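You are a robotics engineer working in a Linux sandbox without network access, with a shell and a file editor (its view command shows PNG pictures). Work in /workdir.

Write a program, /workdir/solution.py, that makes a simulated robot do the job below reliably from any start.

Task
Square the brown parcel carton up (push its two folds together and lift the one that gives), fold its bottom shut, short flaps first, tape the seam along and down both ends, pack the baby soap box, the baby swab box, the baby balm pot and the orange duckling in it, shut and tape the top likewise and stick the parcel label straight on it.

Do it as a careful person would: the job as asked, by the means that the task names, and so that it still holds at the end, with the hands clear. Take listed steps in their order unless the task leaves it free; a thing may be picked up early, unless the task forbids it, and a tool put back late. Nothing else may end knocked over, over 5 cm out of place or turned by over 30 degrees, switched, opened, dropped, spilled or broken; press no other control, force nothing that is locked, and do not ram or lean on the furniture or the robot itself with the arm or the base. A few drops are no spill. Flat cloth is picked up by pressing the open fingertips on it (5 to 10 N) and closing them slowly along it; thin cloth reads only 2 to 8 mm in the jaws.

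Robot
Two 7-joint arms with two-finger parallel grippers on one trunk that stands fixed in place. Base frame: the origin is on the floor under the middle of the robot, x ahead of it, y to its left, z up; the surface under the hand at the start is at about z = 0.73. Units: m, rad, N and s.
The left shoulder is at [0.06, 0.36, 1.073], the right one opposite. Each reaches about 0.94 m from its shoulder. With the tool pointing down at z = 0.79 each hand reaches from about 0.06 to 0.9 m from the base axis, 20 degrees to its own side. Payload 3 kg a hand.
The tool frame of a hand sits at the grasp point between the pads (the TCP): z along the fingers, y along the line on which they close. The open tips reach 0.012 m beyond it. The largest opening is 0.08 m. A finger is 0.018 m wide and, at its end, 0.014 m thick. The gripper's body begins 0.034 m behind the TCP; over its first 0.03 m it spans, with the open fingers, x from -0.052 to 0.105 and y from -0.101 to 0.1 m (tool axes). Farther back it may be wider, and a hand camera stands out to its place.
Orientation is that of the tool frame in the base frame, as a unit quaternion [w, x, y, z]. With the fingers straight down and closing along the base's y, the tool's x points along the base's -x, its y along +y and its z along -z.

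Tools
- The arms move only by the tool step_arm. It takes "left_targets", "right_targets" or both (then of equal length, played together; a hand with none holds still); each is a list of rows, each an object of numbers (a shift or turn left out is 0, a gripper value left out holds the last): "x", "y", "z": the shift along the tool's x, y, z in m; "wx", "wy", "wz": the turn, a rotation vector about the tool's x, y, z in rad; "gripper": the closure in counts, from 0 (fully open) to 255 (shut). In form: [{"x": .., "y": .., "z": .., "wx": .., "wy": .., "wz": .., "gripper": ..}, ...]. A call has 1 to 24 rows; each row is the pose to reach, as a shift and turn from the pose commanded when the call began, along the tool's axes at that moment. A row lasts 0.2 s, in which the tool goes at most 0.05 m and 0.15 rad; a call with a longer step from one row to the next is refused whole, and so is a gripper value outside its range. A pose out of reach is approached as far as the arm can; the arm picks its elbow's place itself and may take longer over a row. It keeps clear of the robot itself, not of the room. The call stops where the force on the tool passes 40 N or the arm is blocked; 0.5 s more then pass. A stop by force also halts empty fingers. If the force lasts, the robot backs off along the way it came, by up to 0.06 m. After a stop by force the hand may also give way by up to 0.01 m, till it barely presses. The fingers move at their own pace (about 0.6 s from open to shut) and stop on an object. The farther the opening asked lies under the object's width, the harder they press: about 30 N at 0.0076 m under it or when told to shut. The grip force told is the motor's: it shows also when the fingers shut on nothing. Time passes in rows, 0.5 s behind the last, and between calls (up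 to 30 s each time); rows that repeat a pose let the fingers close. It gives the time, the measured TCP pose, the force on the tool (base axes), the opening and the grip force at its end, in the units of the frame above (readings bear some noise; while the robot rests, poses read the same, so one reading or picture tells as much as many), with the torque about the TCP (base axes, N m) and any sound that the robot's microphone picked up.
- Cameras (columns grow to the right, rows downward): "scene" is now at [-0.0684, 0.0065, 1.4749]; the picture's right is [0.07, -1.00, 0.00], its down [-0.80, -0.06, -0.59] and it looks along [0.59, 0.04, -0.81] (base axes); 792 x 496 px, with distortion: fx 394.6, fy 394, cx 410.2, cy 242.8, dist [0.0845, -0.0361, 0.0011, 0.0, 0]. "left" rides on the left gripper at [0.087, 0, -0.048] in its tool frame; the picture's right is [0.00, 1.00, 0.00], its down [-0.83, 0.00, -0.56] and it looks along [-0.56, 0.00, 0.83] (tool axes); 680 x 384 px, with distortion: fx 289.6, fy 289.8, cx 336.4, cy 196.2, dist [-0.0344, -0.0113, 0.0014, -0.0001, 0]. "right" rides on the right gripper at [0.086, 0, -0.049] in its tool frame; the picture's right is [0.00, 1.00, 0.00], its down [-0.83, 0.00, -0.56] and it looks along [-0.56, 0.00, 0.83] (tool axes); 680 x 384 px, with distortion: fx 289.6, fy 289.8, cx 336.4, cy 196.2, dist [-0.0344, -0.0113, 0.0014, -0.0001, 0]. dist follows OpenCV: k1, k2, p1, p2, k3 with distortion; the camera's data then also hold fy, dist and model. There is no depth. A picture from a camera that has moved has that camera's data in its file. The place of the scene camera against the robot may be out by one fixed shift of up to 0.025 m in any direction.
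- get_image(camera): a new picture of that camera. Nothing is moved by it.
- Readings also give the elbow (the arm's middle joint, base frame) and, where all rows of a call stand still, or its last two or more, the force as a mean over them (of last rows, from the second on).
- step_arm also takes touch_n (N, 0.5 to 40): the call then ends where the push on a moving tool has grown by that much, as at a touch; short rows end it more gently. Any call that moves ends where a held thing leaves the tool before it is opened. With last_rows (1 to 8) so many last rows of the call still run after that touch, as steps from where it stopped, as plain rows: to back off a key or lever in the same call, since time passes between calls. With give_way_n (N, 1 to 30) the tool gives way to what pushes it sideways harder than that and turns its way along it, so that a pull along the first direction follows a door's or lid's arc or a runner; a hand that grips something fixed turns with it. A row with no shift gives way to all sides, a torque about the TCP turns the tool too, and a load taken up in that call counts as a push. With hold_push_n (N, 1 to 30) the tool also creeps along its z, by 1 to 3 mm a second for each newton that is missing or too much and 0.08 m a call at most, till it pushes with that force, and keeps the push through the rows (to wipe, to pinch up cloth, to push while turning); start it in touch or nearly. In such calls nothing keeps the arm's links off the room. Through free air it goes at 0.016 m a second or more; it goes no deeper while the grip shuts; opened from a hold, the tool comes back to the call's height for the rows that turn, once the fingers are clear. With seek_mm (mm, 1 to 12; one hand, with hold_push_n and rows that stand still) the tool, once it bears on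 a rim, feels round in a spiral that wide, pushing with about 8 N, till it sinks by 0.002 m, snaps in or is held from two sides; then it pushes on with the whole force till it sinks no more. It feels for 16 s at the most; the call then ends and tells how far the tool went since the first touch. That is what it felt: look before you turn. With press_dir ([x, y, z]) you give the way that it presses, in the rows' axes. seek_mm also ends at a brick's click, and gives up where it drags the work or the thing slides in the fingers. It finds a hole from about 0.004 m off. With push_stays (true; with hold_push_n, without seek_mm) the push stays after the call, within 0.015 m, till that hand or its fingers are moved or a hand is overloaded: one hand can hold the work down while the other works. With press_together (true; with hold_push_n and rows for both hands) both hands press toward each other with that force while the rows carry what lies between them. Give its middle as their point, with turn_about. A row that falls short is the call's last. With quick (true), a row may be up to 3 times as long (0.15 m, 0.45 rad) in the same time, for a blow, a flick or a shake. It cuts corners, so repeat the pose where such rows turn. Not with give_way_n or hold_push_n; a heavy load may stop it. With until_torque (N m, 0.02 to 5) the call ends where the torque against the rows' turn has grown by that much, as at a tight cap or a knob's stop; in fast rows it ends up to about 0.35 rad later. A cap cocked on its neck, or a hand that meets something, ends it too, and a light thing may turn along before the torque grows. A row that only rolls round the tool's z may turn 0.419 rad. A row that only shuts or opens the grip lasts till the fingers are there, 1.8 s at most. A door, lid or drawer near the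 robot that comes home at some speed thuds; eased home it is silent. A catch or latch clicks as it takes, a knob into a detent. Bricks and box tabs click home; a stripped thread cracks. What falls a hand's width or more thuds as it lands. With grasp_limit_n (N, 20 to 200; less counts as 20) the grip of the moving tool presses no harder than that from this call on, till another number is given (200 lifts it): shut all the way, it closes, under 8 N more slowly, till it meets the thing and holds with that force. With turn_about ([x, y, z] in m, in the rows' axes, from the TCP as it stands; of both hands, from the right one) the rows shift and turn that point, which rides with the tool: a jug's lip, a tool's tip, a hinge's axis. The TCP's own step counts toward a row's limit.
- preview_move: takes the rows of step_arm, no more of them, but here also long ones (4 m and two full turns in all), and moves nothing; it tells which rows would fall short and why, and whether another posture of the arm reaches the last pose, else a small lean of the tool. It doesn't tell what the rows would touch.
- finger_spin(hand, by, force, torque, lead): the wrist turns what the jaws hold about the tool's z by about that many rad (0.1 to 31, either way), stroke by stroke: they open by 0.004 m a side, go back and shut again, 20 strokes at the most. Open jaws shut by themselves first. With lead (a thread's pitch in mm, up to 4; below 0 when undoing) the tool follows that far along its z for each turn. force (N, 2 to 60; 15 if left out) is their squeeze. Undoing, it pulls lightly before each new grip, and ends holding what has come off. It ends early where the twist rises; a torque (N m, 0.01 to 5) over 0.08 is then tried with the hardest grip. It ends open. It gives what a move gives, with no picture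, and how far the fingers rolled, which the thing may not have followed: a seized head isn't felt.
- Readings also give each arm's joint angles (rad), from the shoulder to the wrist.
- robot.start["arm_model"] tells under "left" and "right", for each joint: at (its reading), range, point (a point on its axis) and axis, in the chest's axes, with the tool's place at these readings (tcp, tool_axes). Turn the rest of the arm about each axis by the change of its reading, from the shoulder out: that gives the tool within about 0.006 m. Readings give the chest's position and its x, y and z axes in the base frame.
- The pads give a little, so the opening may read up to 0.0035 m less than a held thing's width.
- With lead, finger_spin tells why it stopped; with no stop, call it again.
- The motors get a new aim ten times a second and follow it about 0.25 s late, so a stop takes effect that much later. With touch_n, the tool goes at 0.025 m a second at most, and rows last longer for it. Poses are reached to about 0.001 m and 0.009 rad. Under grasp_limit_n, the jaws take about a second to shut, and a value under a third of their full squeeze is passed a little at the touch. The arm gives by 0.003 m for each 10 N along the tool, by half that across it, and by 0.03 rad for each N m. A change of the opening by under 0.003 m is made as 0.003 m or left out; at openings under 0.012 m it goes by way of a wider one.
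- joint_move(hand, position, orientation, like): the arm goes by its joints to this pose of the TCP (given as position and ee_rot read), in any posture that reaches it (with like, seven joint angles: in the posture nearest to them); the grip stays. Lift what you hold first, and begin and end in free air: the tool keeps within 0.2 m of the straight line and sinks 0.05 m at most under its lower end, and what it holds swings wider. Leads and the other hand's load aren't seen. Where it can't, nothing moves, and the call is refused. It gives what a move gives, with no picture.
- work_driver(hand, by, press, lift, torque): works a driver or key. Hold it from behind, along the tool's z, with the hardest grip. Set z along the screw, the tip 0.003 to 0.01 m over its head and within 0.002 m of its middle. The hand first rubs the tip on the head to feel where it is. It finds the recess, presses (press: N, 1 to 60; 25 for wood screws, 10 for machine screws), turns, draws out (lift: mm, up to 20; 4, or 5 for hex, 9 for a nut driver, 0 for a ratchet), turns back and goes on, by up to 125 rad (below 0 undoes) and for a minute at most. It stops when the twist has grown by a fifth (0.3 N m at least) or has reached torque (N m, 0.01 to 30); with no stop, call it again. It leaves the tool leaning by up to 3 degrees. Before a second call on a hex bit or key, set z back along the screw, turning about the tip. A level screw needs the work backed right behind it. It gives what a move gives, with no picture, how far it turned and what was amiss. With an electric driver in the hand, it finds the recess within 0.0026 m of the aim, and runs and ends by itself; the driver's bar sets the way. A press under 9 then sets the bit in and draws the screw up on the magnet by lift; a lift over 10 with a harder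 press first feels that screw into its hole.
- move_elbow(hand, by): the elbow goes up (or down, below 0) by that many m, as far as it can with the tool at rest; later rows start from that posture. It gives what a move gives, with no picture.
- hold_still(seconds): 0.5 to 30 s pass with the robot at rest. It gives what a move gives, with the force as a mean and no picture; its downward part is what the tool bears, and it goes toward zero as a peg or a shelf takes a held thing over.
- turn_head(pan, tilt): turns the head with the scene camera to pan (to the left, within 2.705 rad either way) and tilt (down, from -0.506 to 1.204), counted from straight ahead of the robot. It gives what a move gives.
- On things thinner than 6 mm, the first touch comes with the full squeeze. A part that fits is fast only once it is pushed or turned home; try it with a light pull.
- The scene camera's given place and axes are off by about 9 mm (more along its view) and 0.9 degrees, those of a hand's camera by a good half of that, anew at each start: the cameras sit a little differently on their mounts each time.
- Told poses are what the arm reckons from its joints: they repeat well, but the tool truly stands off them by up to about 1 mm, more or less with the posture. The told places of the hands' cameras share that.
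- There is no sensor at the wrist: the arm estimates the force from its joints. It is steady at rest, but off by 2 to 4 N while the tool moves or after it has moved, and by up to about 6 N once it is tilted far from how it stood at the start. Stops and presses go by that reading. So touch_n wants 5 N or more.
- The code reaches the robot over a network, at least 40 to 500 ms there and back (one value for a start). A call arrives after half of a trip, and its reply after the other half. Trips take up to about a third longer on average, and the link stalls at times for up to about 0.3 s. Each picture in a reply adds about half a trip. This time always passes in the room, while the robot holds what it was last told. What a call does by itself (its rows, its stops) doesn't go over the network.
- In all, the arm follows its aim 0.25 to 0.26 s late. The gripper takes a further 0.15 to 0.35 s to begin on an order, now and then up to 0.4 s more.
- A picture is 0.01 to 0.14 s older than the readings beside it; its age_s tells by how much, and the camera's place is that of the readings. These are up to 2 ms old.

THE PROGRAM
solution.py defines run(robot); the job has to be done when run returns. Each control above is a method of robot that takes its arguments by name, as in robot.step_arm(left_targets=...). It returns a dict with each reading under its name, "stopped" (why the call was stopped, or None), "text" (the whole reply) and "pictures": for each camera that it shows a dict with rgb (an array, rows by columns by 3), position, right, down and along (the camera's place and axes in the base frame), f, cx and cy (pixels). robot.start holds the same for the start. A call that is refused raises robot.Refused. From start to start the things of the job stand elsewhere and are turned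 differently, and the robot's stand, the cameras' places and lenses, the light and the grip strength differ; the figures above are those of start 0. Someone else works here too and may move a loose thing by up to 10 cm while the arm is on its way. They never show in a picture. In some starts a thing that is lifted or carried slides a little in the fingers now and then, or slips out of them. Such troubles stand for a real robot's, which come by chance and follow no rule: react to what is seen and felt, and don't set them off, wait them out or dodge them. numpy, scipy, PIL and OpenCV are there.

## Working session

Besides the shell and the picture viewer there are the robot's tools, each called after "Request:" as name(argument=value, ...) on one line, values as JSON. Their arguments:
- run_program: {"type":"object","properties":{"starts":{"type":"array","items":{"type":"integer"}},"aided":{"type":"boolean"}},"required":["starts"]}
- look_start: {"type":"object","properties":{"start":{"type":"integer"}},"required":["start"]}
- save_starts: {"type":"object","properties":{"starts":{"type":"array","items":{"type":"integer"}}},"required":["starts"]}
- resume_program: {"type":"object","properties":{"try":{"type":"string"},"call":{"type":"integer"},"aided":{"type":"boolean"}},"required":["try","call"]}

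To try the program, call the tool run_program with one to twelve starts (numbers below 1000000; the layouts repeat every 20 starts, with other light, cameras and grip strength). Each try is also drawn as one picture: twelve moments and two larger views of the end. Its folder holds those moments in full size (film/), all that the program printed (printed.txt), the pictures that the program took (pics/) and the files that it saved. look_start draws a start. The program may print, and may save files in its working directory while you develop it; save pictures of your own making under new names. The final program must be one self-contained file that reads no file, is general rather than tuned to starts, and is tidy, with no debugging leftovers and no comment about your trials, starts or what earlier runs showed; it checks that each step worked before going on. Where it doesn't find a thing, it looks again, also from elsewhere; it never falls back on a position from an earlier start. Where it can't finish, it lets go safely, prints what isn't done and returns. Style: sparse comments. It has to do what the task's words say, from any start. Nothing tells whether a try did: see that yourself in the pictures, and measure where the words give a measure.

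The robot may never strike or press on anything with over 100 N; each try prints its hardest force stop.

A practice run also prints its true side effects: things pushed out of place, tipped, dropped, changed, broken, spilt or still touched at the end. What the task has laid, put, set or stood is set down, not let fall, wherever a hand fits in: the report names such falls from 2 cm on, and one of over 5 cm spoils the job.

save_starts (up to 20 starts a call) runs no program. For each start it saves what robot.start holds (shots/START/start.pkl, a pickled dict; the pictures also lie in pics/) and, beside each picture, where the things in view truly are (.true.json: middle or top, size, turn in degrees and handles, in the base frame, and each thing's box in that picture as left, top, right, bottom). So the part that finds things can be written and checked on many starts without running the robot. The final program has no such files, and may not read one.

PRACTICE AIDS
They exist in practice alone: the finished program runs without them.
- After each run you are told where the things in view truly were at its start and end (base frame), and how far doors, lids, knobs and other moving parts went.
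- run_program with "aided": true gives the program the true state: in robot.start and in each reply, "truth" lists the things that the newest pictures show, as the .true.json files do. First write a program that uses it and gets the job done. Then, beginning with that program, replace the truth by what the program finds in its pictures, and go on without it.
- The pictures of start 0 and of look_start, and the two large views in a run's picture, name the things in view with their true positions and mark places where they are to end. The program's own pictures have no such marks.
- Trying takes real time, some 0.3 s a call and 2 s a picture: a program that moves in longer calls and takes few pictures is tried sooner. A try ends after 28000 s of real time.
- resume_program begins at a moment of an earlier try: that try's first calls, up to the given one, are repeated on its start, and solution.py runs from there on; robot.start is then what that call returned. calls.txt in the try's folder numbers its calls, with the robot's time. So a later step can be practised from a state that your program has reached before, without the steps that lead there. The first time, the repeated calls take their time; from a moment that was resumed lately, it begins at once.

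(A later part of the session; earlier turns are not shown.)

```bash
cd /workdir; ls; wc -l src/*.py; cat mk.sh; cat src/a_core.py
```

```text
__pycache__
dev
mk.sh
old
pics
runs
shots
solution.py
src
src_079
st19
start0
  248 src/a_core.py
  113 src/aid.py
  477 src/b_see.py
  685 src/c_job.py
   25 src/d_run.py
  126 src/shadow.py
 1674 total
#!/bin/bash
# mk.sh FIRST LAST MAXSET [STATE.pkl]     or: mk.sh final
cd /workdir
if [ "$1" = final ]; then cat src/a_core.py src/b_see.py src/c_job.py src/d_run.py > solution.py
else
  ST=None; BASE=0
  if [ -n "$4" ]; then ST="'$(base64 -w0 $4)'"; BASE=$(basename $4 .pkl | cut -d_ -f3); echo "resume at call $BASE"; fi
  { cat src/a_core.py src/b_see.py src/c_job.py src/d_run.py src/shadow.py; echo "FIRST, LAST, MAXSET, BASE = $1, $2, $3, $BASE"; echo "STATE = $ST"; } > solution.py
fi
python3 -m py_compile solution.py
"""Set up a flat carton, tape it, pack four gifts, tape it shut and label it."""
import itertools
from contextlib import contextmanager, suppress

import cv2
import numpy as np
from scipy import ndimage
from scipy.optimize import least_squares
from scipy.spatial.transform import Rotation

X, Y, Z = np.eye(3)
SIDE = {'left': 1, 'right': -1}
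OPEN, SHUT = 0, 255
TABLE = 0.73
TIP = 0.012                     # fingertips beyond the TCP
CLEAR = 1.08                    # TCP height at which a hand passes over everything
BOARD = 0.008                   # thickness of the gift board
FOUND = 0.5                     # share of an outline that has to agree with the pictures
PATIENCE = 4                    # setbacks after which a stage is given up
CAMERAS = ('left', 'right', 'scene')
SURVEY = {                      # x, y, yaw and tilt of the hand
    'right': ((0.45, -0.55, 0, 24), (0.45, -0.2, 0, 0), (0.52, 0.02, 40, 0), (0.55, 0.04, 90, 15), (0.6, 0, 170, 25),
              (0.55, 0, -55, 20)),
    'left': ((0.45, 0.25, 0, 18), (0.45, 0.1, 0, 0), (0.5, 0.2, -45, -5), (0.55, 0.15, -90, 15), (0.62, 0.15, -170, 25),
             (0.56, 0.1, 60, 20))}


class Setback(Exception):
    """A step did not go as planned."""


class Slip(Setback):
    """What was held has left the fingers."""


class NoWay(Setback):
    """The arm found no way by its joints."""


def vec(*a):
    return np.array(a, float)


def unit(v):
    return v / np.linalg.norm(v)


def sin(deg):
    return np.sin(np.radians(deg))


def cos(deg):
    return np.cos(np.radians(deg))


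def bearing(v):
    return np.degrees(np.arctan2(v[1], v[0]))


def wrap(deg, about=0.0, period=360.0):
    return about + (deg - about + period / 2) % period - period / 2


def rot(axis, deg):
    return Rotation.from_rotvec(unit(axis) * np.radians(deg)).as_matrix()


def frame(z, x):
    z = unit(z)
    x = unit(x - z * (x @ z))
    return np.column_stack([x, np.cross(z, x), z])


def down(yaw, tilt=0.0):
    """Fingers down, the camera on the side opposite to yaw; tilt raises the camera."""
    return rot(Z, yaw) @ np.diag([-1.0, 1, -1]) @ rot(Y, tilt)


def by_tips(point, R):
    return point - TIP * R[:, 2], R


def shifted(pose, by):
    return pose[0] + by, pose[1]


def at_height(pose, z):
    return vec(pose[0][0], pose[0][1], z), pose[1]


def counts(opening):
    return int(np.clip(255 * (1 - opening / 0.08), OPEN, SHUT))


def yaw_and_lean(R):
    axis = np.cross(-Z, R[:, 2])
    lean = axis * np.arccos(np.clip(-R[2, 2], -1, 1)) / max(np.linalg.norm(axis), 1e-9)
    return bearing(-(Rotation.from_rotvec(-lean).as_matrix() @ R)[:, 0]), lean


def azimuth(hand, p):
    return bearing(p - vec(0.06, 0.36 * SIDE[hand], 0))


def wrist_roll(hand, pose):
    """About what the wrist's last joint reads at pose, in degrees."""
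    return wrap(SIDE[hand] * (yaw_and_lean(pose[1])[0] - azimuth(hand, pose[0])), -45)


def posture(hand, pose):
    """With the elbow up: the way out from the shoulder, the wrist's distance from it, and the wrist's bend in rad."""
    z = pose[1][:, 2]
    flange = pose[0] - 0.21 * z - vec(0.06, 0.36 * SIDE[hand], 1.073)
    out = unit(flange * (1, 1, 0))
    pitch = np.arctan2(z @ out, -z[2])
    far, high = flange @ out - 0.088 * np.cos(pitch), flange[2] - 0.088 * np.sin(pitch)
    reach = np.hypot(far, high)
    forearm = np.arccos(min(1, (0.0475 + reach ** 2) / (0.786 * reach))) + 0.21 - np.arctan2(high, far)
    return out, reach, np.pi / 2 - pitch - forearm


def within_reach(hand, pose, nearest=0.0):
    out, reach, _ = posture(hand, pose)
    return shifted(pose, 1.1 * (np.clip(reach, nearest, 0.7) - reach) * out)


class Arms:
    """Moves in the base frame. A pose is (position, rotation matrix)."""

    def __init__(self, robot):
        self.robot = robot
        self.now = robot.start
        self.aim = {h: self.pose(h) for h in SIDE}

    def pose(self, hand):
        w, x, y, z = self.now[hand + '_ee_rot']
        return vec(*self.now[hand + '_position']), Rotation.from_quat([x, y, z, w]).as_matrix()

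    def force(self, hand):
        return vec(*self.now[hand + '_wrist_force'])

    def opening(self, hand):
        return self.now[hand + '_opening']

    def wait(self, seconds=0.5):
        self.now = self.robot.hold_still(seconds=seconds)

    def grip(self, hand, value, limit=200):
        self.now = self.robot.step_arm(**{hand + '_targets': [{'gripper': value}] * 2}, grasp_limit_n=limit)
        return self.opening(hand)

    def move(self, ways, speed=0.2, spin=35, grip=None, **options):
        """Take each hand through its poses (m/s, deg/s). True if a touch ended the move."""
        ways = {h: w if isinstance(w, list) else [w] for h, w in ways.items()}
        rows = {h: [] for h in ways}
        last = dict(self.aim)
        for poses in zip(*ways.values()):
            steps = {h: (p - last[h][0], Rotation.from_matrix(last[h][1].T @ R).as_rotvec())
                     for h, (p, R) in zip(ways, poses)}
            seconds = max(max(np.linalg.norm(d) / speed, np.linalg.norm(r) / np.radians(spin))
                          for d, r in steps.values())
            n = max(1, int(np.ceil(seconds / 0.2 - 1e-6)))
            for h, (d, r) in steps.items():
                p, R = last[h]
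                rows[h] += [(p + d * i / n, R @ Rotation.from_rotvec(r * i / n).as_matrix()) for i in range(1, n + 1)]
                last[h] = rows[h][-1]
        for first in range(0, len(next(iter(rows.values()))), 24):
            part = {h: r[first:first + 24] for h, r in rows.items()}
            targets = {h + '_targets': [self.row(h, pose, grip) for pose in r] for h, r in part.items()}
            self.now = self.robot.step_arm(**targets, **options)
            short = 'out of reach' in self.now['text']
            for h in ways:
                self.aim[h] = self.pose(h) if short or self.now['stopped'] else part[h][-1]
            if short:
                raise Setback(next(line for line in self.now['text'].split('\n') if 'out of reach' in line))
            if self.now['stopped']:
                if 'touch_n' in options and 'as was asked' in self.now['stopped']:
                    return True
                raise (Slip if 'left the tool' in self.now['stopped'] else Setback)(self.now['stopped'])
        return False

    def row(self, hand, pose, grip):
        p, R = self.aim[hand]
        step = np.r_[R.T @ (pose[0] - p), Rotation.from_matrix(R.T @ pose[1]).as_rotvec()]
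        row = dict(zip(('x', 'y', 'z', 'wx', 'wy', 'wz'), map(float, step)))
        value = grip.get(hand) if isinstance(grip, dict) else grip
        return row if value is None else dict(row, gripper=value)

    def rise(self, hands, height, **options):
        low = {h: within_reach(h, at_height(self.aim[h], height)) for h in hands if self.aim[h][0][2] < height - 0.002}
        if low:
            self.move(low, **options)

    def carry(self, hand, pose, height, **options):
        """Up to height, across without winding the wrist past its stops, and down onto pose."""
        self.rise([hand], height, **options)
        (p0, R0), (p1, R1) = self.aim[hand], at_height(pose, max(height, pose[0][2]))
        (y0, lean0), (y1, lean1) = yaw_and_lean(R0), yaw_and_lean(R1)
        y0, y1 = (azimuth(hand, p) + SIDE[hand] * wrist_roll(hand, (p, R)) for p, R in ((p0, R0), (p1, R1)))
        self.move({hand: [(p0 + (p1 - p0) * f, Rotation.from_rotvec(lean0 + (lean1 - lean0) * f).as_matrix()
                           @ down(y0 + (y1 - y0) * f)) for f in np.linspace(0, 1, 7)[1:]] + [pose]}, **options)

    def travel(self, goals, height=CLEAR, grip=None, **options):
        """Empty hands: up to height, across by the joints, and down onto the goals."""
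        self.rise(goals, height)
        for hand in sorted(goals, key=lambda h: SIDE[h] * self.aim[h][0][1] - 0.17 * (h == 'right')):
            goal = goals[hand]
            above = within_reach(hand, at_height(goal, max(height, goal[0][2])))
            try:
                self.fly(hand, above)
            except NoWay:
                print('   (no way)', hand, above[0])
                self.carry(hand, above, height)
                self.fly(hand, above)
        if grip is not None or any(np.linalg.norm(goal[0] - self.aim[h][0]) > 0.001 for h, goal in goals.items()):
            self.move(goals, grip=grip, **options)

    def fly(self, hand, pose, like=None):
        """Go by the joints, through free air, into the posture nearest to like (elbow up if left out)."""
        turn = -SIDE[hand] * np.radians(azimuth(hand, pose[0]))
        like = like or (turn, 0, 0, 2.2, 0, 1.0, np.radians(wrist_roll(hand, pose)))
        x, y, z, w = map(float, Rotation.from_matrix(pose[1]).as_quat())
        try:
            self.now = self.robot.joint_move(hand=hand, position=[float(c) for c in pose[0]],
                                             orientation=[w, x, y, z], like=[float(q) for q in like])
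        except self.robot.Refused as refusal:
            raise NoWay(str(refusal))
        self.aim[hand] = self.pose(hand) if self.now['stopped'] else pose
        if self.now['stopped']:
            raise Setback(self.now['stopped'])

    @contextmanager
    def clamping(self, lowest=np.inf):
        """The hands hold something between them. After a setback they set it down and move apart."""
        try:
            yield
        except Setback:
            left, right = (self.aim[h][0] for h in SIDE)
            if left[2] > lowest:
                self.move({h: shifted(self.aim[h], (lowest - left[2]) * Z) for h in SIDE}, speed=0.025, touch_n=8)
            apart = 0.035 * unit((left - right) * (1, 1, 0))
            self.move({h: shifted(self.aim[h], s * apart) for h, s in SIDE.items()}, speed=0.03)
            raise

    def rest(self, *hands):
        """Lift the hands away to the sides."""
        goals = {h: (vec(0.42, 0.5 if h == 'left' else -0.62, 1.12), down(0)) for h in hands or SIDE}
        self.travel({h: g for h, g in goals.items() if np.linalg.norm(g[0] - self.aim[h][0]) > 0.01})
```

```bash
cd /workdir; cat src/b_see.py
```

```text
# Shapes. A model maps its parameters (x, y, yaw, ...) to convex parts, each a list of points.

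def block(xs, ys, zs):
    return np.array(list(itertools.product(xs, ys, zs)), float)


def drum(x, y, radius, zs):
    return np.array([(x + radius * cos(a), y + radius * sin(a), z) for a in range(0, 360, 18) for z in zs])


def egg(centre, radii):
    return centre + radii * np.array([(cos(a) * cos(b), sin(a) * cos(b), sin(b))
                                      for a in range(0, 360, 24) for b in range(-75, 76, 30)])


def sheet(corner, side, other):
    return corner + block((0, 1), (0, 1), (-0.00175, 0.00175)) @ np.array([side, other, unit(np.cross(side, other))])


def placed(pose, parts):
    R = rot(Z, pose[2])
    return [vec(pose[0], pose[1], TABLE) + part @ R.T for part in parts]


def rigid(*parts):
    return lambda pose: placed(pose, parts)


def clearance(points, columns):
    """How far the points stay off upright blocks, each given by place, yaw, half length, half width, top and rounding."""
    gaps = [1.0]
    for place, yaw, length, width, top, rounding in columns:
        gap = outside(abs((points - place) @ rot(Z, yaw))[:, :2] - (length - rounding, width - rounding)) - rounding
        gaps.append(outside(np.c_[gap, points[:, 2] - top]).min())
    return min(gaps)


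def outside(beyond):
    return np.linalg.norm(np.maximum(beyond, 0), axis=1) + np.minimum(beyond.max(1), 0)


def lying_carton(pose):
    """Placed by its near fold; pose[3] is the angle in that fold."""
    long, short, fold = 0.21 * X, 0.15 * vec(cos(pose[3]), 0, sin(pose[3])), 0.00175 * Z
    return placed(pose, [sheet(corner - half * Y, side, 2 * half * Y) for corner, side, half in (
        (fold, long, 0.1305), (fold + long, short, 0.1265), (3 * fold, short, 0.1265), (3 * fold + short, long, 0.1305))])


def standing_carton(height):
    """pose[3] is the corner's angle, pose[4:] the inward bend of the upper flaps: two short ones, two long ones."""
    def model(pose):
        axes = np.array([X, vec(cos(pose[3]), sin(pose[3]), 0), Z])
        parts = [block((-0.1085, 0.1085), (-0.0783, 0.0783), (0, height - 0.002)) @ axes]
        for (k, s), bend in zip(itertools.product((0, 1), (-1, 1)), pose[4:]):
            out, along = s * axes[k], axes[1 - k] * (0.074, 0.105)[k]
            hinge = out * (0.1065, 0.0765)[k] + (height - (0.004, 0)[k]) * Z
            parts.append(sheet(hinge - along, 2 * along, 0.0755 * (Z * cos(bend) - out * sin(bend))))
        return placed(pose, parts)
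    return model


# Colours. Each maps log(R/G), log(G/B) and the brightness to evidence from -1 to 1.

def least(*terms):
    return np.clip(np.minimum.reduce(terms), -1, 1)


def wood(a, b, v):
    return least((a + b - 0.25) / 0.1, (v - 30) / 20)


def card(a, b, v):
    warm = np.clip(least((a + b - 0.28) / 0.1, (a - 0.25 * (a + b)) / 0.04, (v - 20) / 15), 0, 1)
    return warm * least((0.445 - a / np.maximum(a + b, 0.1)) / 0.04) - 0.6 * (1 - warm)


def tape_brown(a, b, v):
    return least((a + b - 0.72) / 0.12, (a - 0.25) / 0.05)


def blue(a, b, v):
    return least((-a - b - 0.3) / 0.3, (-b - 0.12) / 0.15, (v - 40) / 20)


def yellow(a, b, v):
    return least((b - a - 0.5) / 0.4, (a + 0.1) / 0.1)


def teal(a, b, v):
    return least((-a - 0.25) / 0.4, (b + 0.28) / 0.1)


def pale(a, b, v):
    return least((0.17 - b) / 0.15, (a + 0.2) / 0.1, (v - 60) / 25)


def orange(a, b, v):
    return least((a - 0.45) / 0.15, (b - 0.2) / 0.1)


def white(a, b, v):
    return least((v * np.exp(-np.maximum(a + b, 0)) - 120) / 70)


class View:
    """A picture without distortion, and where it was taken from."""

    def __init__(self, camera, picture):
        self.camera = camera
        self.K = np.array([[picture['f'], 0, picture['cx']], [0, picture['fy'], picture['cy']], [0, 0, 1]])
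        self.rgb = cv2.undistort(np.ascontiguousarray(picture['rgb']), self.K, vec(*picture['dist']))
        self.eye = vec(*picture['position'])
        self.R = np.column_stack([picture['right'], picture['down'], picture['along']])
        smooth = cv2.GaussianBlur(self.rgb.astype(np.float32), (0, 0), 0.7)
        self.tints = -np.diff(np.log(smooth + 4))
        self.value = smooth.max(2)
        self.maps = {}

    def correct(self, mount, cast):
        self.eye, self.R = self.eye + self.R @ mount[:3], self.R @ Rotation.from_rotvec(mount[3:]).as_matrix()
        self.tints -= cast
        return self

    def depth(self, points):
        return (points - self.eye) @ self.R[:, 2]

    def project(self, points):
        q = (points - self.eye) @ (self.R @ self.K.T)
        return q[..., :2] / np.maximum(q[..., 2:], 0.01)

    def rays(self, pixels):
        rays = np.c_[pixels, np.ones(len(pixels))] @ np.linalg.inv(self.K).T
        return rays / np.linalg.norm(rays, axis=1)[:, None]

    def sees(self, pixels):
        return np.all((pixels > 2) & (pixels < vec(*self.rgb.shape[1::-1]) - 3), -1)

    def evidence(self, colour, blur=0):
        if (colour, blur) not in self.maps:
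            sharp = colour(self.tints[..., 0], self.tints[..., 1], self.value).astype(np.float32)
            self.maps[colour, blur] = cv2.GaussianBlur(sharp, (0, 0), blur) if blur else sharp
        return self.maps[colour, blur]

    def sample(self, colour, pixels, blur=0):
        return ndimage.map_coordinates(self.evidence(colour, blur), [pixels[..., 1], pixels[..., 0]], order=1)

    def silhouette(self, parts):
        """The parts' mask, their points' pixels, and the edges of each part's hull as pairs of indices."""
        pixels = self.project(np.vstack(parts))
        mask = np.zeros(self.rgb.shape[:2], np.uint8)
        edges, first = [], 0
        for part in parts:
            hull = first + cv2.convexHull(pixels[first:first + len(part)].astype(np.float32), returnPoints=False)[:, 0]
            cv2.fillConvexPoly(mask, np.int32(pixels[hull] * 16), 1, shift=4)
            edges += zip(hull, np.roll(hull, -1))
            first += len(part)
        return mask, pixels, np.array(edges).T

    def cover(self, parts, colour):
        """The wrong colour within the silhouette weighs more than the right one, which other things may share."""
        return np.minimum(self.evidence(colour)[self.silhouette(parts)[0] > 0], 0.3).sum()

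    def outline(self, parts, count):
        """About count places on the silhouette, as weights on the parts' points, and the outward normals there."""
        mask, pixels, (i, j) = self.silhouette(parts)
        lengths = np.linalg.norm(pixels[j] - pixels[i], axis=1)
        ends = np.cumsum(lengths)
        way = np.linspace(0, ends[-1], 8 * count + 2)[1:-1]
        k = np.searchsorted(ends, way)
        t, rows = (ends[k] - way) / lengths[k], np.arange(len(k))
        weights = np.zeros((len(k), len(pixels)))
        weights[rows, i[k]], weights[rows, j[k]] = t, 1 - t
        normals = (pixels[j] - pixels[i])[k, ::-1] * (1, -1) / lengths[k, None]
        free = np.all([ndimage.map_coordinates(mask, (weights @ pixels + d * normals).T[::-1], order=0) == 0 for d in (2, 5)], 0)
        keep = np.nonzero(free)[0]
        keep = keep[::max(1, len(keep) // count)]
        depths = self.depth(np.vstack(parts))
        weights = weights[keep] / np.maximum(depths, 0.01)
        return weights / weights.sum(1)[:, None], normals[keep]


def fit(model, guess, spread, views, colour, reach):
    """Move the model until its outline lies on the colour's borders. Gives the pose and the share that agrees."""
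    guess, spread = vec(*guess), vec(*spread)
    x = np.zeros(len(guess) + 1)    # in units of spread; the last is how far the blur swells the outline
    for reach in np.geomspace(reach, 0.003, 7):
        pose = guess + x[:-1] * spread
        parts = model(pose)
        points = np.vstack(parts)
        nudged = np.array([np.vstack(model(pose + d)) for d in 1e-3 * np.diag(spread)])
        slopes, gaps, weights, agree = [], [], [], []
        for view in views:
            mix, normals = view.outline(parts, 120)
            seen = view.sees(view.project(mix @ points)) & (view.depth(mix @ points) > 0.04)
            if not seen.any():
                continue
            mix, normals = mix[seen], normals[seen]
            at = view.project(mix @ points)
            scale = view.K[0, 0] / np.median(view.depth(mix @ points))
            span = int(max(3, reach * scale))
            w = max(3, span // 2)
            profile = view.sample(colour, at[:, None] + (np.arange(-span - w, span + w) + 0.5)[:, None] * normals[:, None])
            total = np.pad(np.cumsum(profile, 1), ((0, 0), (1, 0)))
            step = (2 * total[:, w:-w] - total[:, :-2 * w] - total[:, 2 * w:]) / (2 * w)
            offsets = np.arange(-span, span + 1)
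            best = np.argmax(step * (1 - 0.3 * (offsets / span) ** 2), 1)
            peak = step[np.arange(len(best)), best]
            near = np.maximum(step - 0.6 * peak[:, None], 0) * (abs(offsets - offsets[best, None]) <= w) + 1e-9
            gap = near @ offsets / near.sum(1) - 0.2 * x[-1]
            slopes.append(np.c_[np.sum((view.project(mix @ nudged) - at) * normals, -1).T * 1e3, np.full(len(at), 0.2)] / span)
            gaps.append(gap / span)
            weights.append(np.clip(2 * peak - 0.3, 0, 1) * (0.2 if view.camera == 'scene' else 1))
            agree.append((peak > 0.25) & (abs(gap) < 1.5 + 0.001 * scale))
        if not gaps:
            return guess, 0.0
        slopes, gaps, weights = np.vstack(slopes), np.concatenate(gaps), np.concatenate(weights)
        dx = np.zeros(len(x))
        for width in (1, 0.5, 0.3, 0.3):
            w = 4 * weights / (1 + ((gaps - slopes @ dx) / width) ** 2) ** 2
            dx = np.linalg.solve(slopes.T * w @ slopes + np.eye(len(x)), slopes.T @ (w * gaps) - x)
        x += dx
    return guess + x[:-1] * spread, np.concatenate(agree).mean()


def search(model, guess, spread, views, colour, step, radius, yaws):
    """Try the model all over a square round the guess and refine the best few places."""
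    grid = np.arange(-radius, radius + step / 2, step)
    shifts = block(grid, grid, (0,))
    poses, scores = [], []
    for yaw in (guess[2], *yaws):
        pose = vec(*guess[:2], yaw, *guess[3:])
        parts, score = model(pose), 0
        for view in views:
            mix, normals = view.outline(parts, 30)
            points = mix @ np.vstack(parts)
            across = normals @ view.R[:, :2].T * step
            blur = round(0.5 * step * view.K[0, 0] / max(view.eye[2] - points[:, 2].mean(), 0.1) + 0.5)
            for side in (-1, 1):
                score -= side * view.sample(colour, view.project(shifts[:, None] + points + side * across), blur).sum(1)
        poses.append(pose + np.pad(shifts[:, :2], ((0, 0), (0, len(pose) - 2))))
        scores.append(score + np.zeros(len(shifts)))
    poses, scores, fits = np.vstack(poses), np.concatenate(scores), []
    for _ in range(3):
        pose = poses[np.argmax(scores)]
        fits.append(fit(model, pose, spread, views, colour, 2 * step))
        scores[(np.linalg.norm(poses[:, :2] - pose[:2], axis=1) < 2.5 * step) & (abs(poses[:, 2] - pose[2]) < 15)] = -np.inf
    return max(fits, key=lambda found: found[1])


def mount_errors(views):
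    """How each camera sits off its told pose: the shifts and turns that make the rays to shared features meet."""
    sift, features = cv2.SIFT_create(contrastThreshold=0.012), []
    for view in views:
        points, marks = sift.detectAndCompute(cv2.cvtColor(view.rgb, cv2.COLOR_RGB2GRAY), None)
        features.append((view.rays(np.array([p.pt for p in points]) - 0.25), np.sqrt(marks / marks.sum(1)[:, None]),
                         np.array([p.size for p in points])))
    pairs = []
    for (i, one), (j, two) in itertools.combinations(enumerate(views), 2):
        if np.linalg.norm(one.eye - two.eye) < 0.03:
            continue
        (rays1, marks1, sizes1), (rays2, marks2, sizes2) = features[i], features[j]
        planes = np.cross(two.eye - one.eye, rays1 @ one.R.T)
        astray = abs(planes @ two.R @ rays2.T) > 0.05 * np.linalg.norm(planes, axis=1)[:, None]
        unlike = np.sqrt(np.maximum(2 - 2 * marks1 @ marks2.T, 0)) + 2 * astray
        best, (first, second) = unlike.argmin(1), np.partition(unlike, 1)[:, :2].T
        for k in np.nonzero((first < 0.75 * second) & (first < 0.45) & (unlike.argmin(0)[best] == np.arange(len(best))))[0]:
            pairs.append((i, j, rays1[k], rays2[best[k]], max(sizes1[k], sizes2[best[k]])))
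    scales = np.repeat([[0.004, 0.007], [0.004, 0.007], [0.015, 0.015]], 3, 1)
    cameras = [CAMERAS.index(view.camera) for view in views]
    eyes, Rs = np.array([view.eye for view in views]), np.array([view.R for view in views])

    def meet(x, i, j, rays1, rays2):
        errors = (x.reshape(3, 6) * scales)[cameras]
        eye, R = eyes + np.einsum('nij,nj->ni', Rs, errors[:, :3]), Rs @ Rotation.from_rotvec(errors[:, 3:]).as_matrix()
        a, b, base = np.einsum('nij,nj->ni', R[i], rays1), np.einsum('nij,nj->ni', R[j], rays2), eye[j] - eye[i]
        normal = np.cross(a, b)
        sine = np.linalg.norm(normal, axis=1) + 1e-9
        far1, far2 = (np.sum(np.cross(base, ray) * normal, 1) / sine ** 2 for ray in (b, a))
        return np.sum(base * normal, 1) / sine, far1, far2, eye[i] + a * far1[:, None], sine

    *matches, sizes = map(np.array, zip(*pairs))
    x = np.zeros(18)
    _, far1, far2, points, sine = meet(x, *matches)
    keep = (far1 > 0.15) & (far2 > 0.15) & (abs(points[:, 2] - TABLE - 0.135) < 0.165) & (points[:, 0] < 1.05) & (sine > 0.1)
    matches, noise = [m[keep] for m in matches], (np.hypot(far1, far2) * (0.25 + 0.06 * sizes) / 290)[keep]
    for width in (8, 3, 1.2):
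        x = least_squares(lambda x: np.r_[meet(x, *matches)[0] / noise, x], x, loss='cauchy', f_scale=width).x
    return dict(zip(CAMERAS, x.reshape(3, 6) * scales))


def colour_cast(views):
    """The camera's tint, from how the wood of the table looks in it."""
    points = block(np.arange(0.25, 0.8, 0.01), np.arange(-0.8, 0.5, 0.01), (TABLE,))
    tints = []
    for view in views:
        pixels = view.project(points)
        u, v = np.int32(pixels[view.sees(pixels)]).T
        tints.append(cv2.blur(view.tints, (5, 5))[v, u])
    a, b = np.vstack(tints).T
    warm = (abs(a + b - 0.55) < 0.25) & (abs(a - b) < 0.2)
    table = warm & (a - b > np.percentile((a - b)[warm], 65) - 0.04)
    return vec(np.median(a[table]) - 0.245, np.median(b[table]) - 0.26)


def border(views, start, way, along):
    """How far from start, going that way, the table top begins."""
    steps = np.arange(0, 0.45, 0.002)
    points = start + steps[:, None, None] * way + np.linspace(-1, 1, 21)[:, None] * along
    total = np.zeros(len(steps))
    for view in views:
        pixels = view.project(points)
        total += (view.sample(wood, pixels) * (pixels[..., 1] < 280)).sum(1)
    return steps[np.argmin(np.cumsum(total))]


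class Thing:
    """What a thing looks like, how to look at it (yaw, offset, height), and its pose as last seen."""

    def __init__(self, name, hand, model, colour, pose, spread, step, yaws, vantages):
        self.name, self.hand, self.model, self.colour = name, hand, model, colour
        self.pose, self.spread, self.step, self.yaws, self.vantages = vec(*pose), vec(*spread), step, yaws, vantages
        self.views, self.seen_at = [], None

    @property
    def place(self):
        return vec(self.pose[0], self.pose[1], 0)

    @property
    def yaw(self):
        return self.pose[2]

    def middle(self):
        points = np.vstack(self.model(self.pose))
        return (points.min(0) + points.max(0)) / 2

    def match(self, views, radius):
        return search(self.model, self.pose, self.spread, views, self.colour, self.step, radius, self.yaws)

    def shows(self, colour, points):
        """The share of the points that have the colour, in the last view that shows them best."""
        return max(np.mean(view.sample(colour, view.project(points)) > 0) for view in self.views)


class Gift(Thing):
    """It stands on the board, or beside it on the table."""

    def __init__(self, name, parts, colour, yaws, **packing):
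        super().__init__(name, 'left', lambda pose: [part + self.foot(pose) * Z for part in placed(pose, parts)], colour,
                         (0.5, 0.15, 0), (0.02, 0.02, 30), 0.008, yaws, [(-45, 0.02, 0.3)])
        self.length, self.width, self.height = abs(np.vstack(parts)).max(0)
        self.board, self.lifted, self.rounding, self.spare = None, False, 0, {}
        self.__dict__.update(packing)

    def foot(self, pose):
        return BOARD if self.board is None or clearance(vec(*pose[:2], TABLE)[None], [self.board]) < 0 else 0.0

    def column(self):
        return self.place, self.yaw, self.length, self.width, TABLE + self.foot(self.pose) + self.height, self.rounding


class Flat(Thing):
    """The carton as it lies on its side."""

    def __init__(self):
        super().__init__('carton', 'right', lying_carton, card, (0.36, -0.17, 0, 2), (0.03, 0.03, 10, 2), 0.02,
                         range(-60, 61, 10), [(90, 0.17, 0.36), (-30, 0.1, 0.38)])

    def match(self, views, radius):
        pose, _ = super().match(views, radius)
        return max((fit(self.model, (*pose[:3], angle), self.spread, views, card, 0.03) for angle in (2, 10, 18, 26, 34, 42)),
                   key=lambda found: found[1])


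class Box(Thing):
    """The squared carton, standing with its upper hinges at the given height."""

    def __init__(self, height):
        self.height = height
        super().__init__('carton', 'right', standing_carton(height), card, (0, 0, 0, 90, 0, 0, 0, 0),
                         (0.03, 0.03, 10, 3, 8, 8, 8, 8), 0.015, range(0, 180, 15),
                         [(yaw, 0.21, 0.27 + height / 2) for yaw in (135, -45)])

    @property
    def rim(self):
        return self.place + (TABLE + self.height) * Z

    @property
    def shorts(self):
        return self.pose[4:6]

    @property
    def longs(self):
        return self.pose[6:]

    def toward(self, way):
        """Its long and its short axis, each pointing that way."""
        return [axis if axis @ way >= 0 else -axis for axis in rot(Z, self.yaw).T[:2]]

    def bend(self, side):
        """The inward bend of the flap on that side."""
        return self.pose[4 + np.argmax(np.outer((side @ rot(Z, self.yaw))[:2], (-1, 1)))]

    def holds(self, point):
        return np.all(abs((point - self.place) @ rot(Z, self.yaw))[:2] < (0.105, 0.075))

    def match(self, views, radius):
        pose, share = super().match(views, radius)
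        if abs(wrap(pose[2] - self.yaw)) > 90:
            pose = vec(*pose[:2], pose[2] + 180, *pose[[3, 5, 4, 7, 6]])
        for k in range(4, 8):
            tries = [np.r_[pose[:k], bend, pose[k + 1:]] for bend in (pose[k], *range(-70, 91, 10))]
            pose = max(tries, key=lambda p: sum(v.cover(self.model(p), card) for v in views) - 3 * abs(p[k] - pose[k]))
        return fit(self.model, pose, self.spread, views, card, 0.012)


class Eyes:
    """Finds things by fitting their shapes to the pictures of the hands' cameras."""

    def __init__(self, arms):
        self.arms = arms
        self.errors = {}
        self.doubted = vec(0, 0, 0)

    def snap(self, camera):
        view = View(camera, self.arms.robot.get_image(camera=camera)['pictures'][camera])
        return view.correct(*self.errors[camera]) if self.errors else view

    def look(self, hand, point, yaw, offset, height):
        """Take a picture of the point from that far back along yaw and that high."""
        R = down(yaw, 28 - np.degrees(np.arctan2(offset, height)))
        tcp = point - offset * rot(Z, yaw) @ X + height * Z - R @ vec(0.087, 0, -0.048)
        self.arms.rest('left' if hand == 'right' else 'right')
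        self.arms.travel({hand: within_reach(hand, (tcp, R), 0.3)}, grip=OPEN if self.arms.opening(hand) < 0.07 else None)
        return self.snap(hand)

    def survey(self):
        """Look over the table from all sides, and learn the cameras' errors from it."""
        self.errors = {}
        self.arms.rest()
        views = [self.snap('scene')]
        for hand, stops in SURVEY.items():
            for x, y, yaw, tilt in stops:
                self.arms.travel({hand: (vec(x, y, CLEAR), down(yaw, tilt))})
                views.append(self.snap(hand))
            self.arms.rest(hand)
        mounts = mount_errors(views)
        self.errors = {c: (mounts[c], colour_cast([v for v in views if v.camera == c])) for c in CAMERAS}
        return [view.correct(*self.errors[view.camera]) for view in views][1:]

    def find(self, *forms):
        """Look for a thing where it was, then farther around. Gives the one of its forms that fits best."""
        first = forms[0]
        if first.seen_at == self.arms.now['time_s']:
            return first
        for wide in (False, False, True, False, False):
            aim = first.middle()
            vantages = [(yaw * SIDE[first.hand], 0.05, 1.2 - aim[2]) for yaw in (0, -90)] if wide else first.vantages
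            views = [self.look(first.hand, aim, *vantage) for vantage in vantages]
            pose, share, thing = max(((*form.match(views, 0.32 if wide else 0.12), form) for form in forms), key=lambda m: m[1])
            if share > FOUND:
                thing.pose, thing.views, first = pose, views, thing
                if not wide and np.linalg.norm((thing.middle() - aim)[:2]) < 0.05:
                    thing.seen_at = self.arms.now['time_s']
                    return thing
        raise Setback('the %s is not to be found' % first.name)

    def confirm(self, thing, *cameras):
        """A last look from where the hands are now: the thing must still be in its place."""
        views = [self.snap(camera) for camera in cameras]
        _, here = fit(thing.model, thing.pose, 0.1 * thing.spread, views, thing.colour, 0.008)
        pose, there = Thing.match(thing, views, 0.12)
        moved = there > here + 0.1 and np.linalg.norm(pose[:2] - thing.pose[:2]) > 0.012
        if moved and np.linalg.norm(thing.place - self.doubted) > 0.005:
            self.doubted = thing.place
            raise Setback('the %s has been moved' % thing.name)
```

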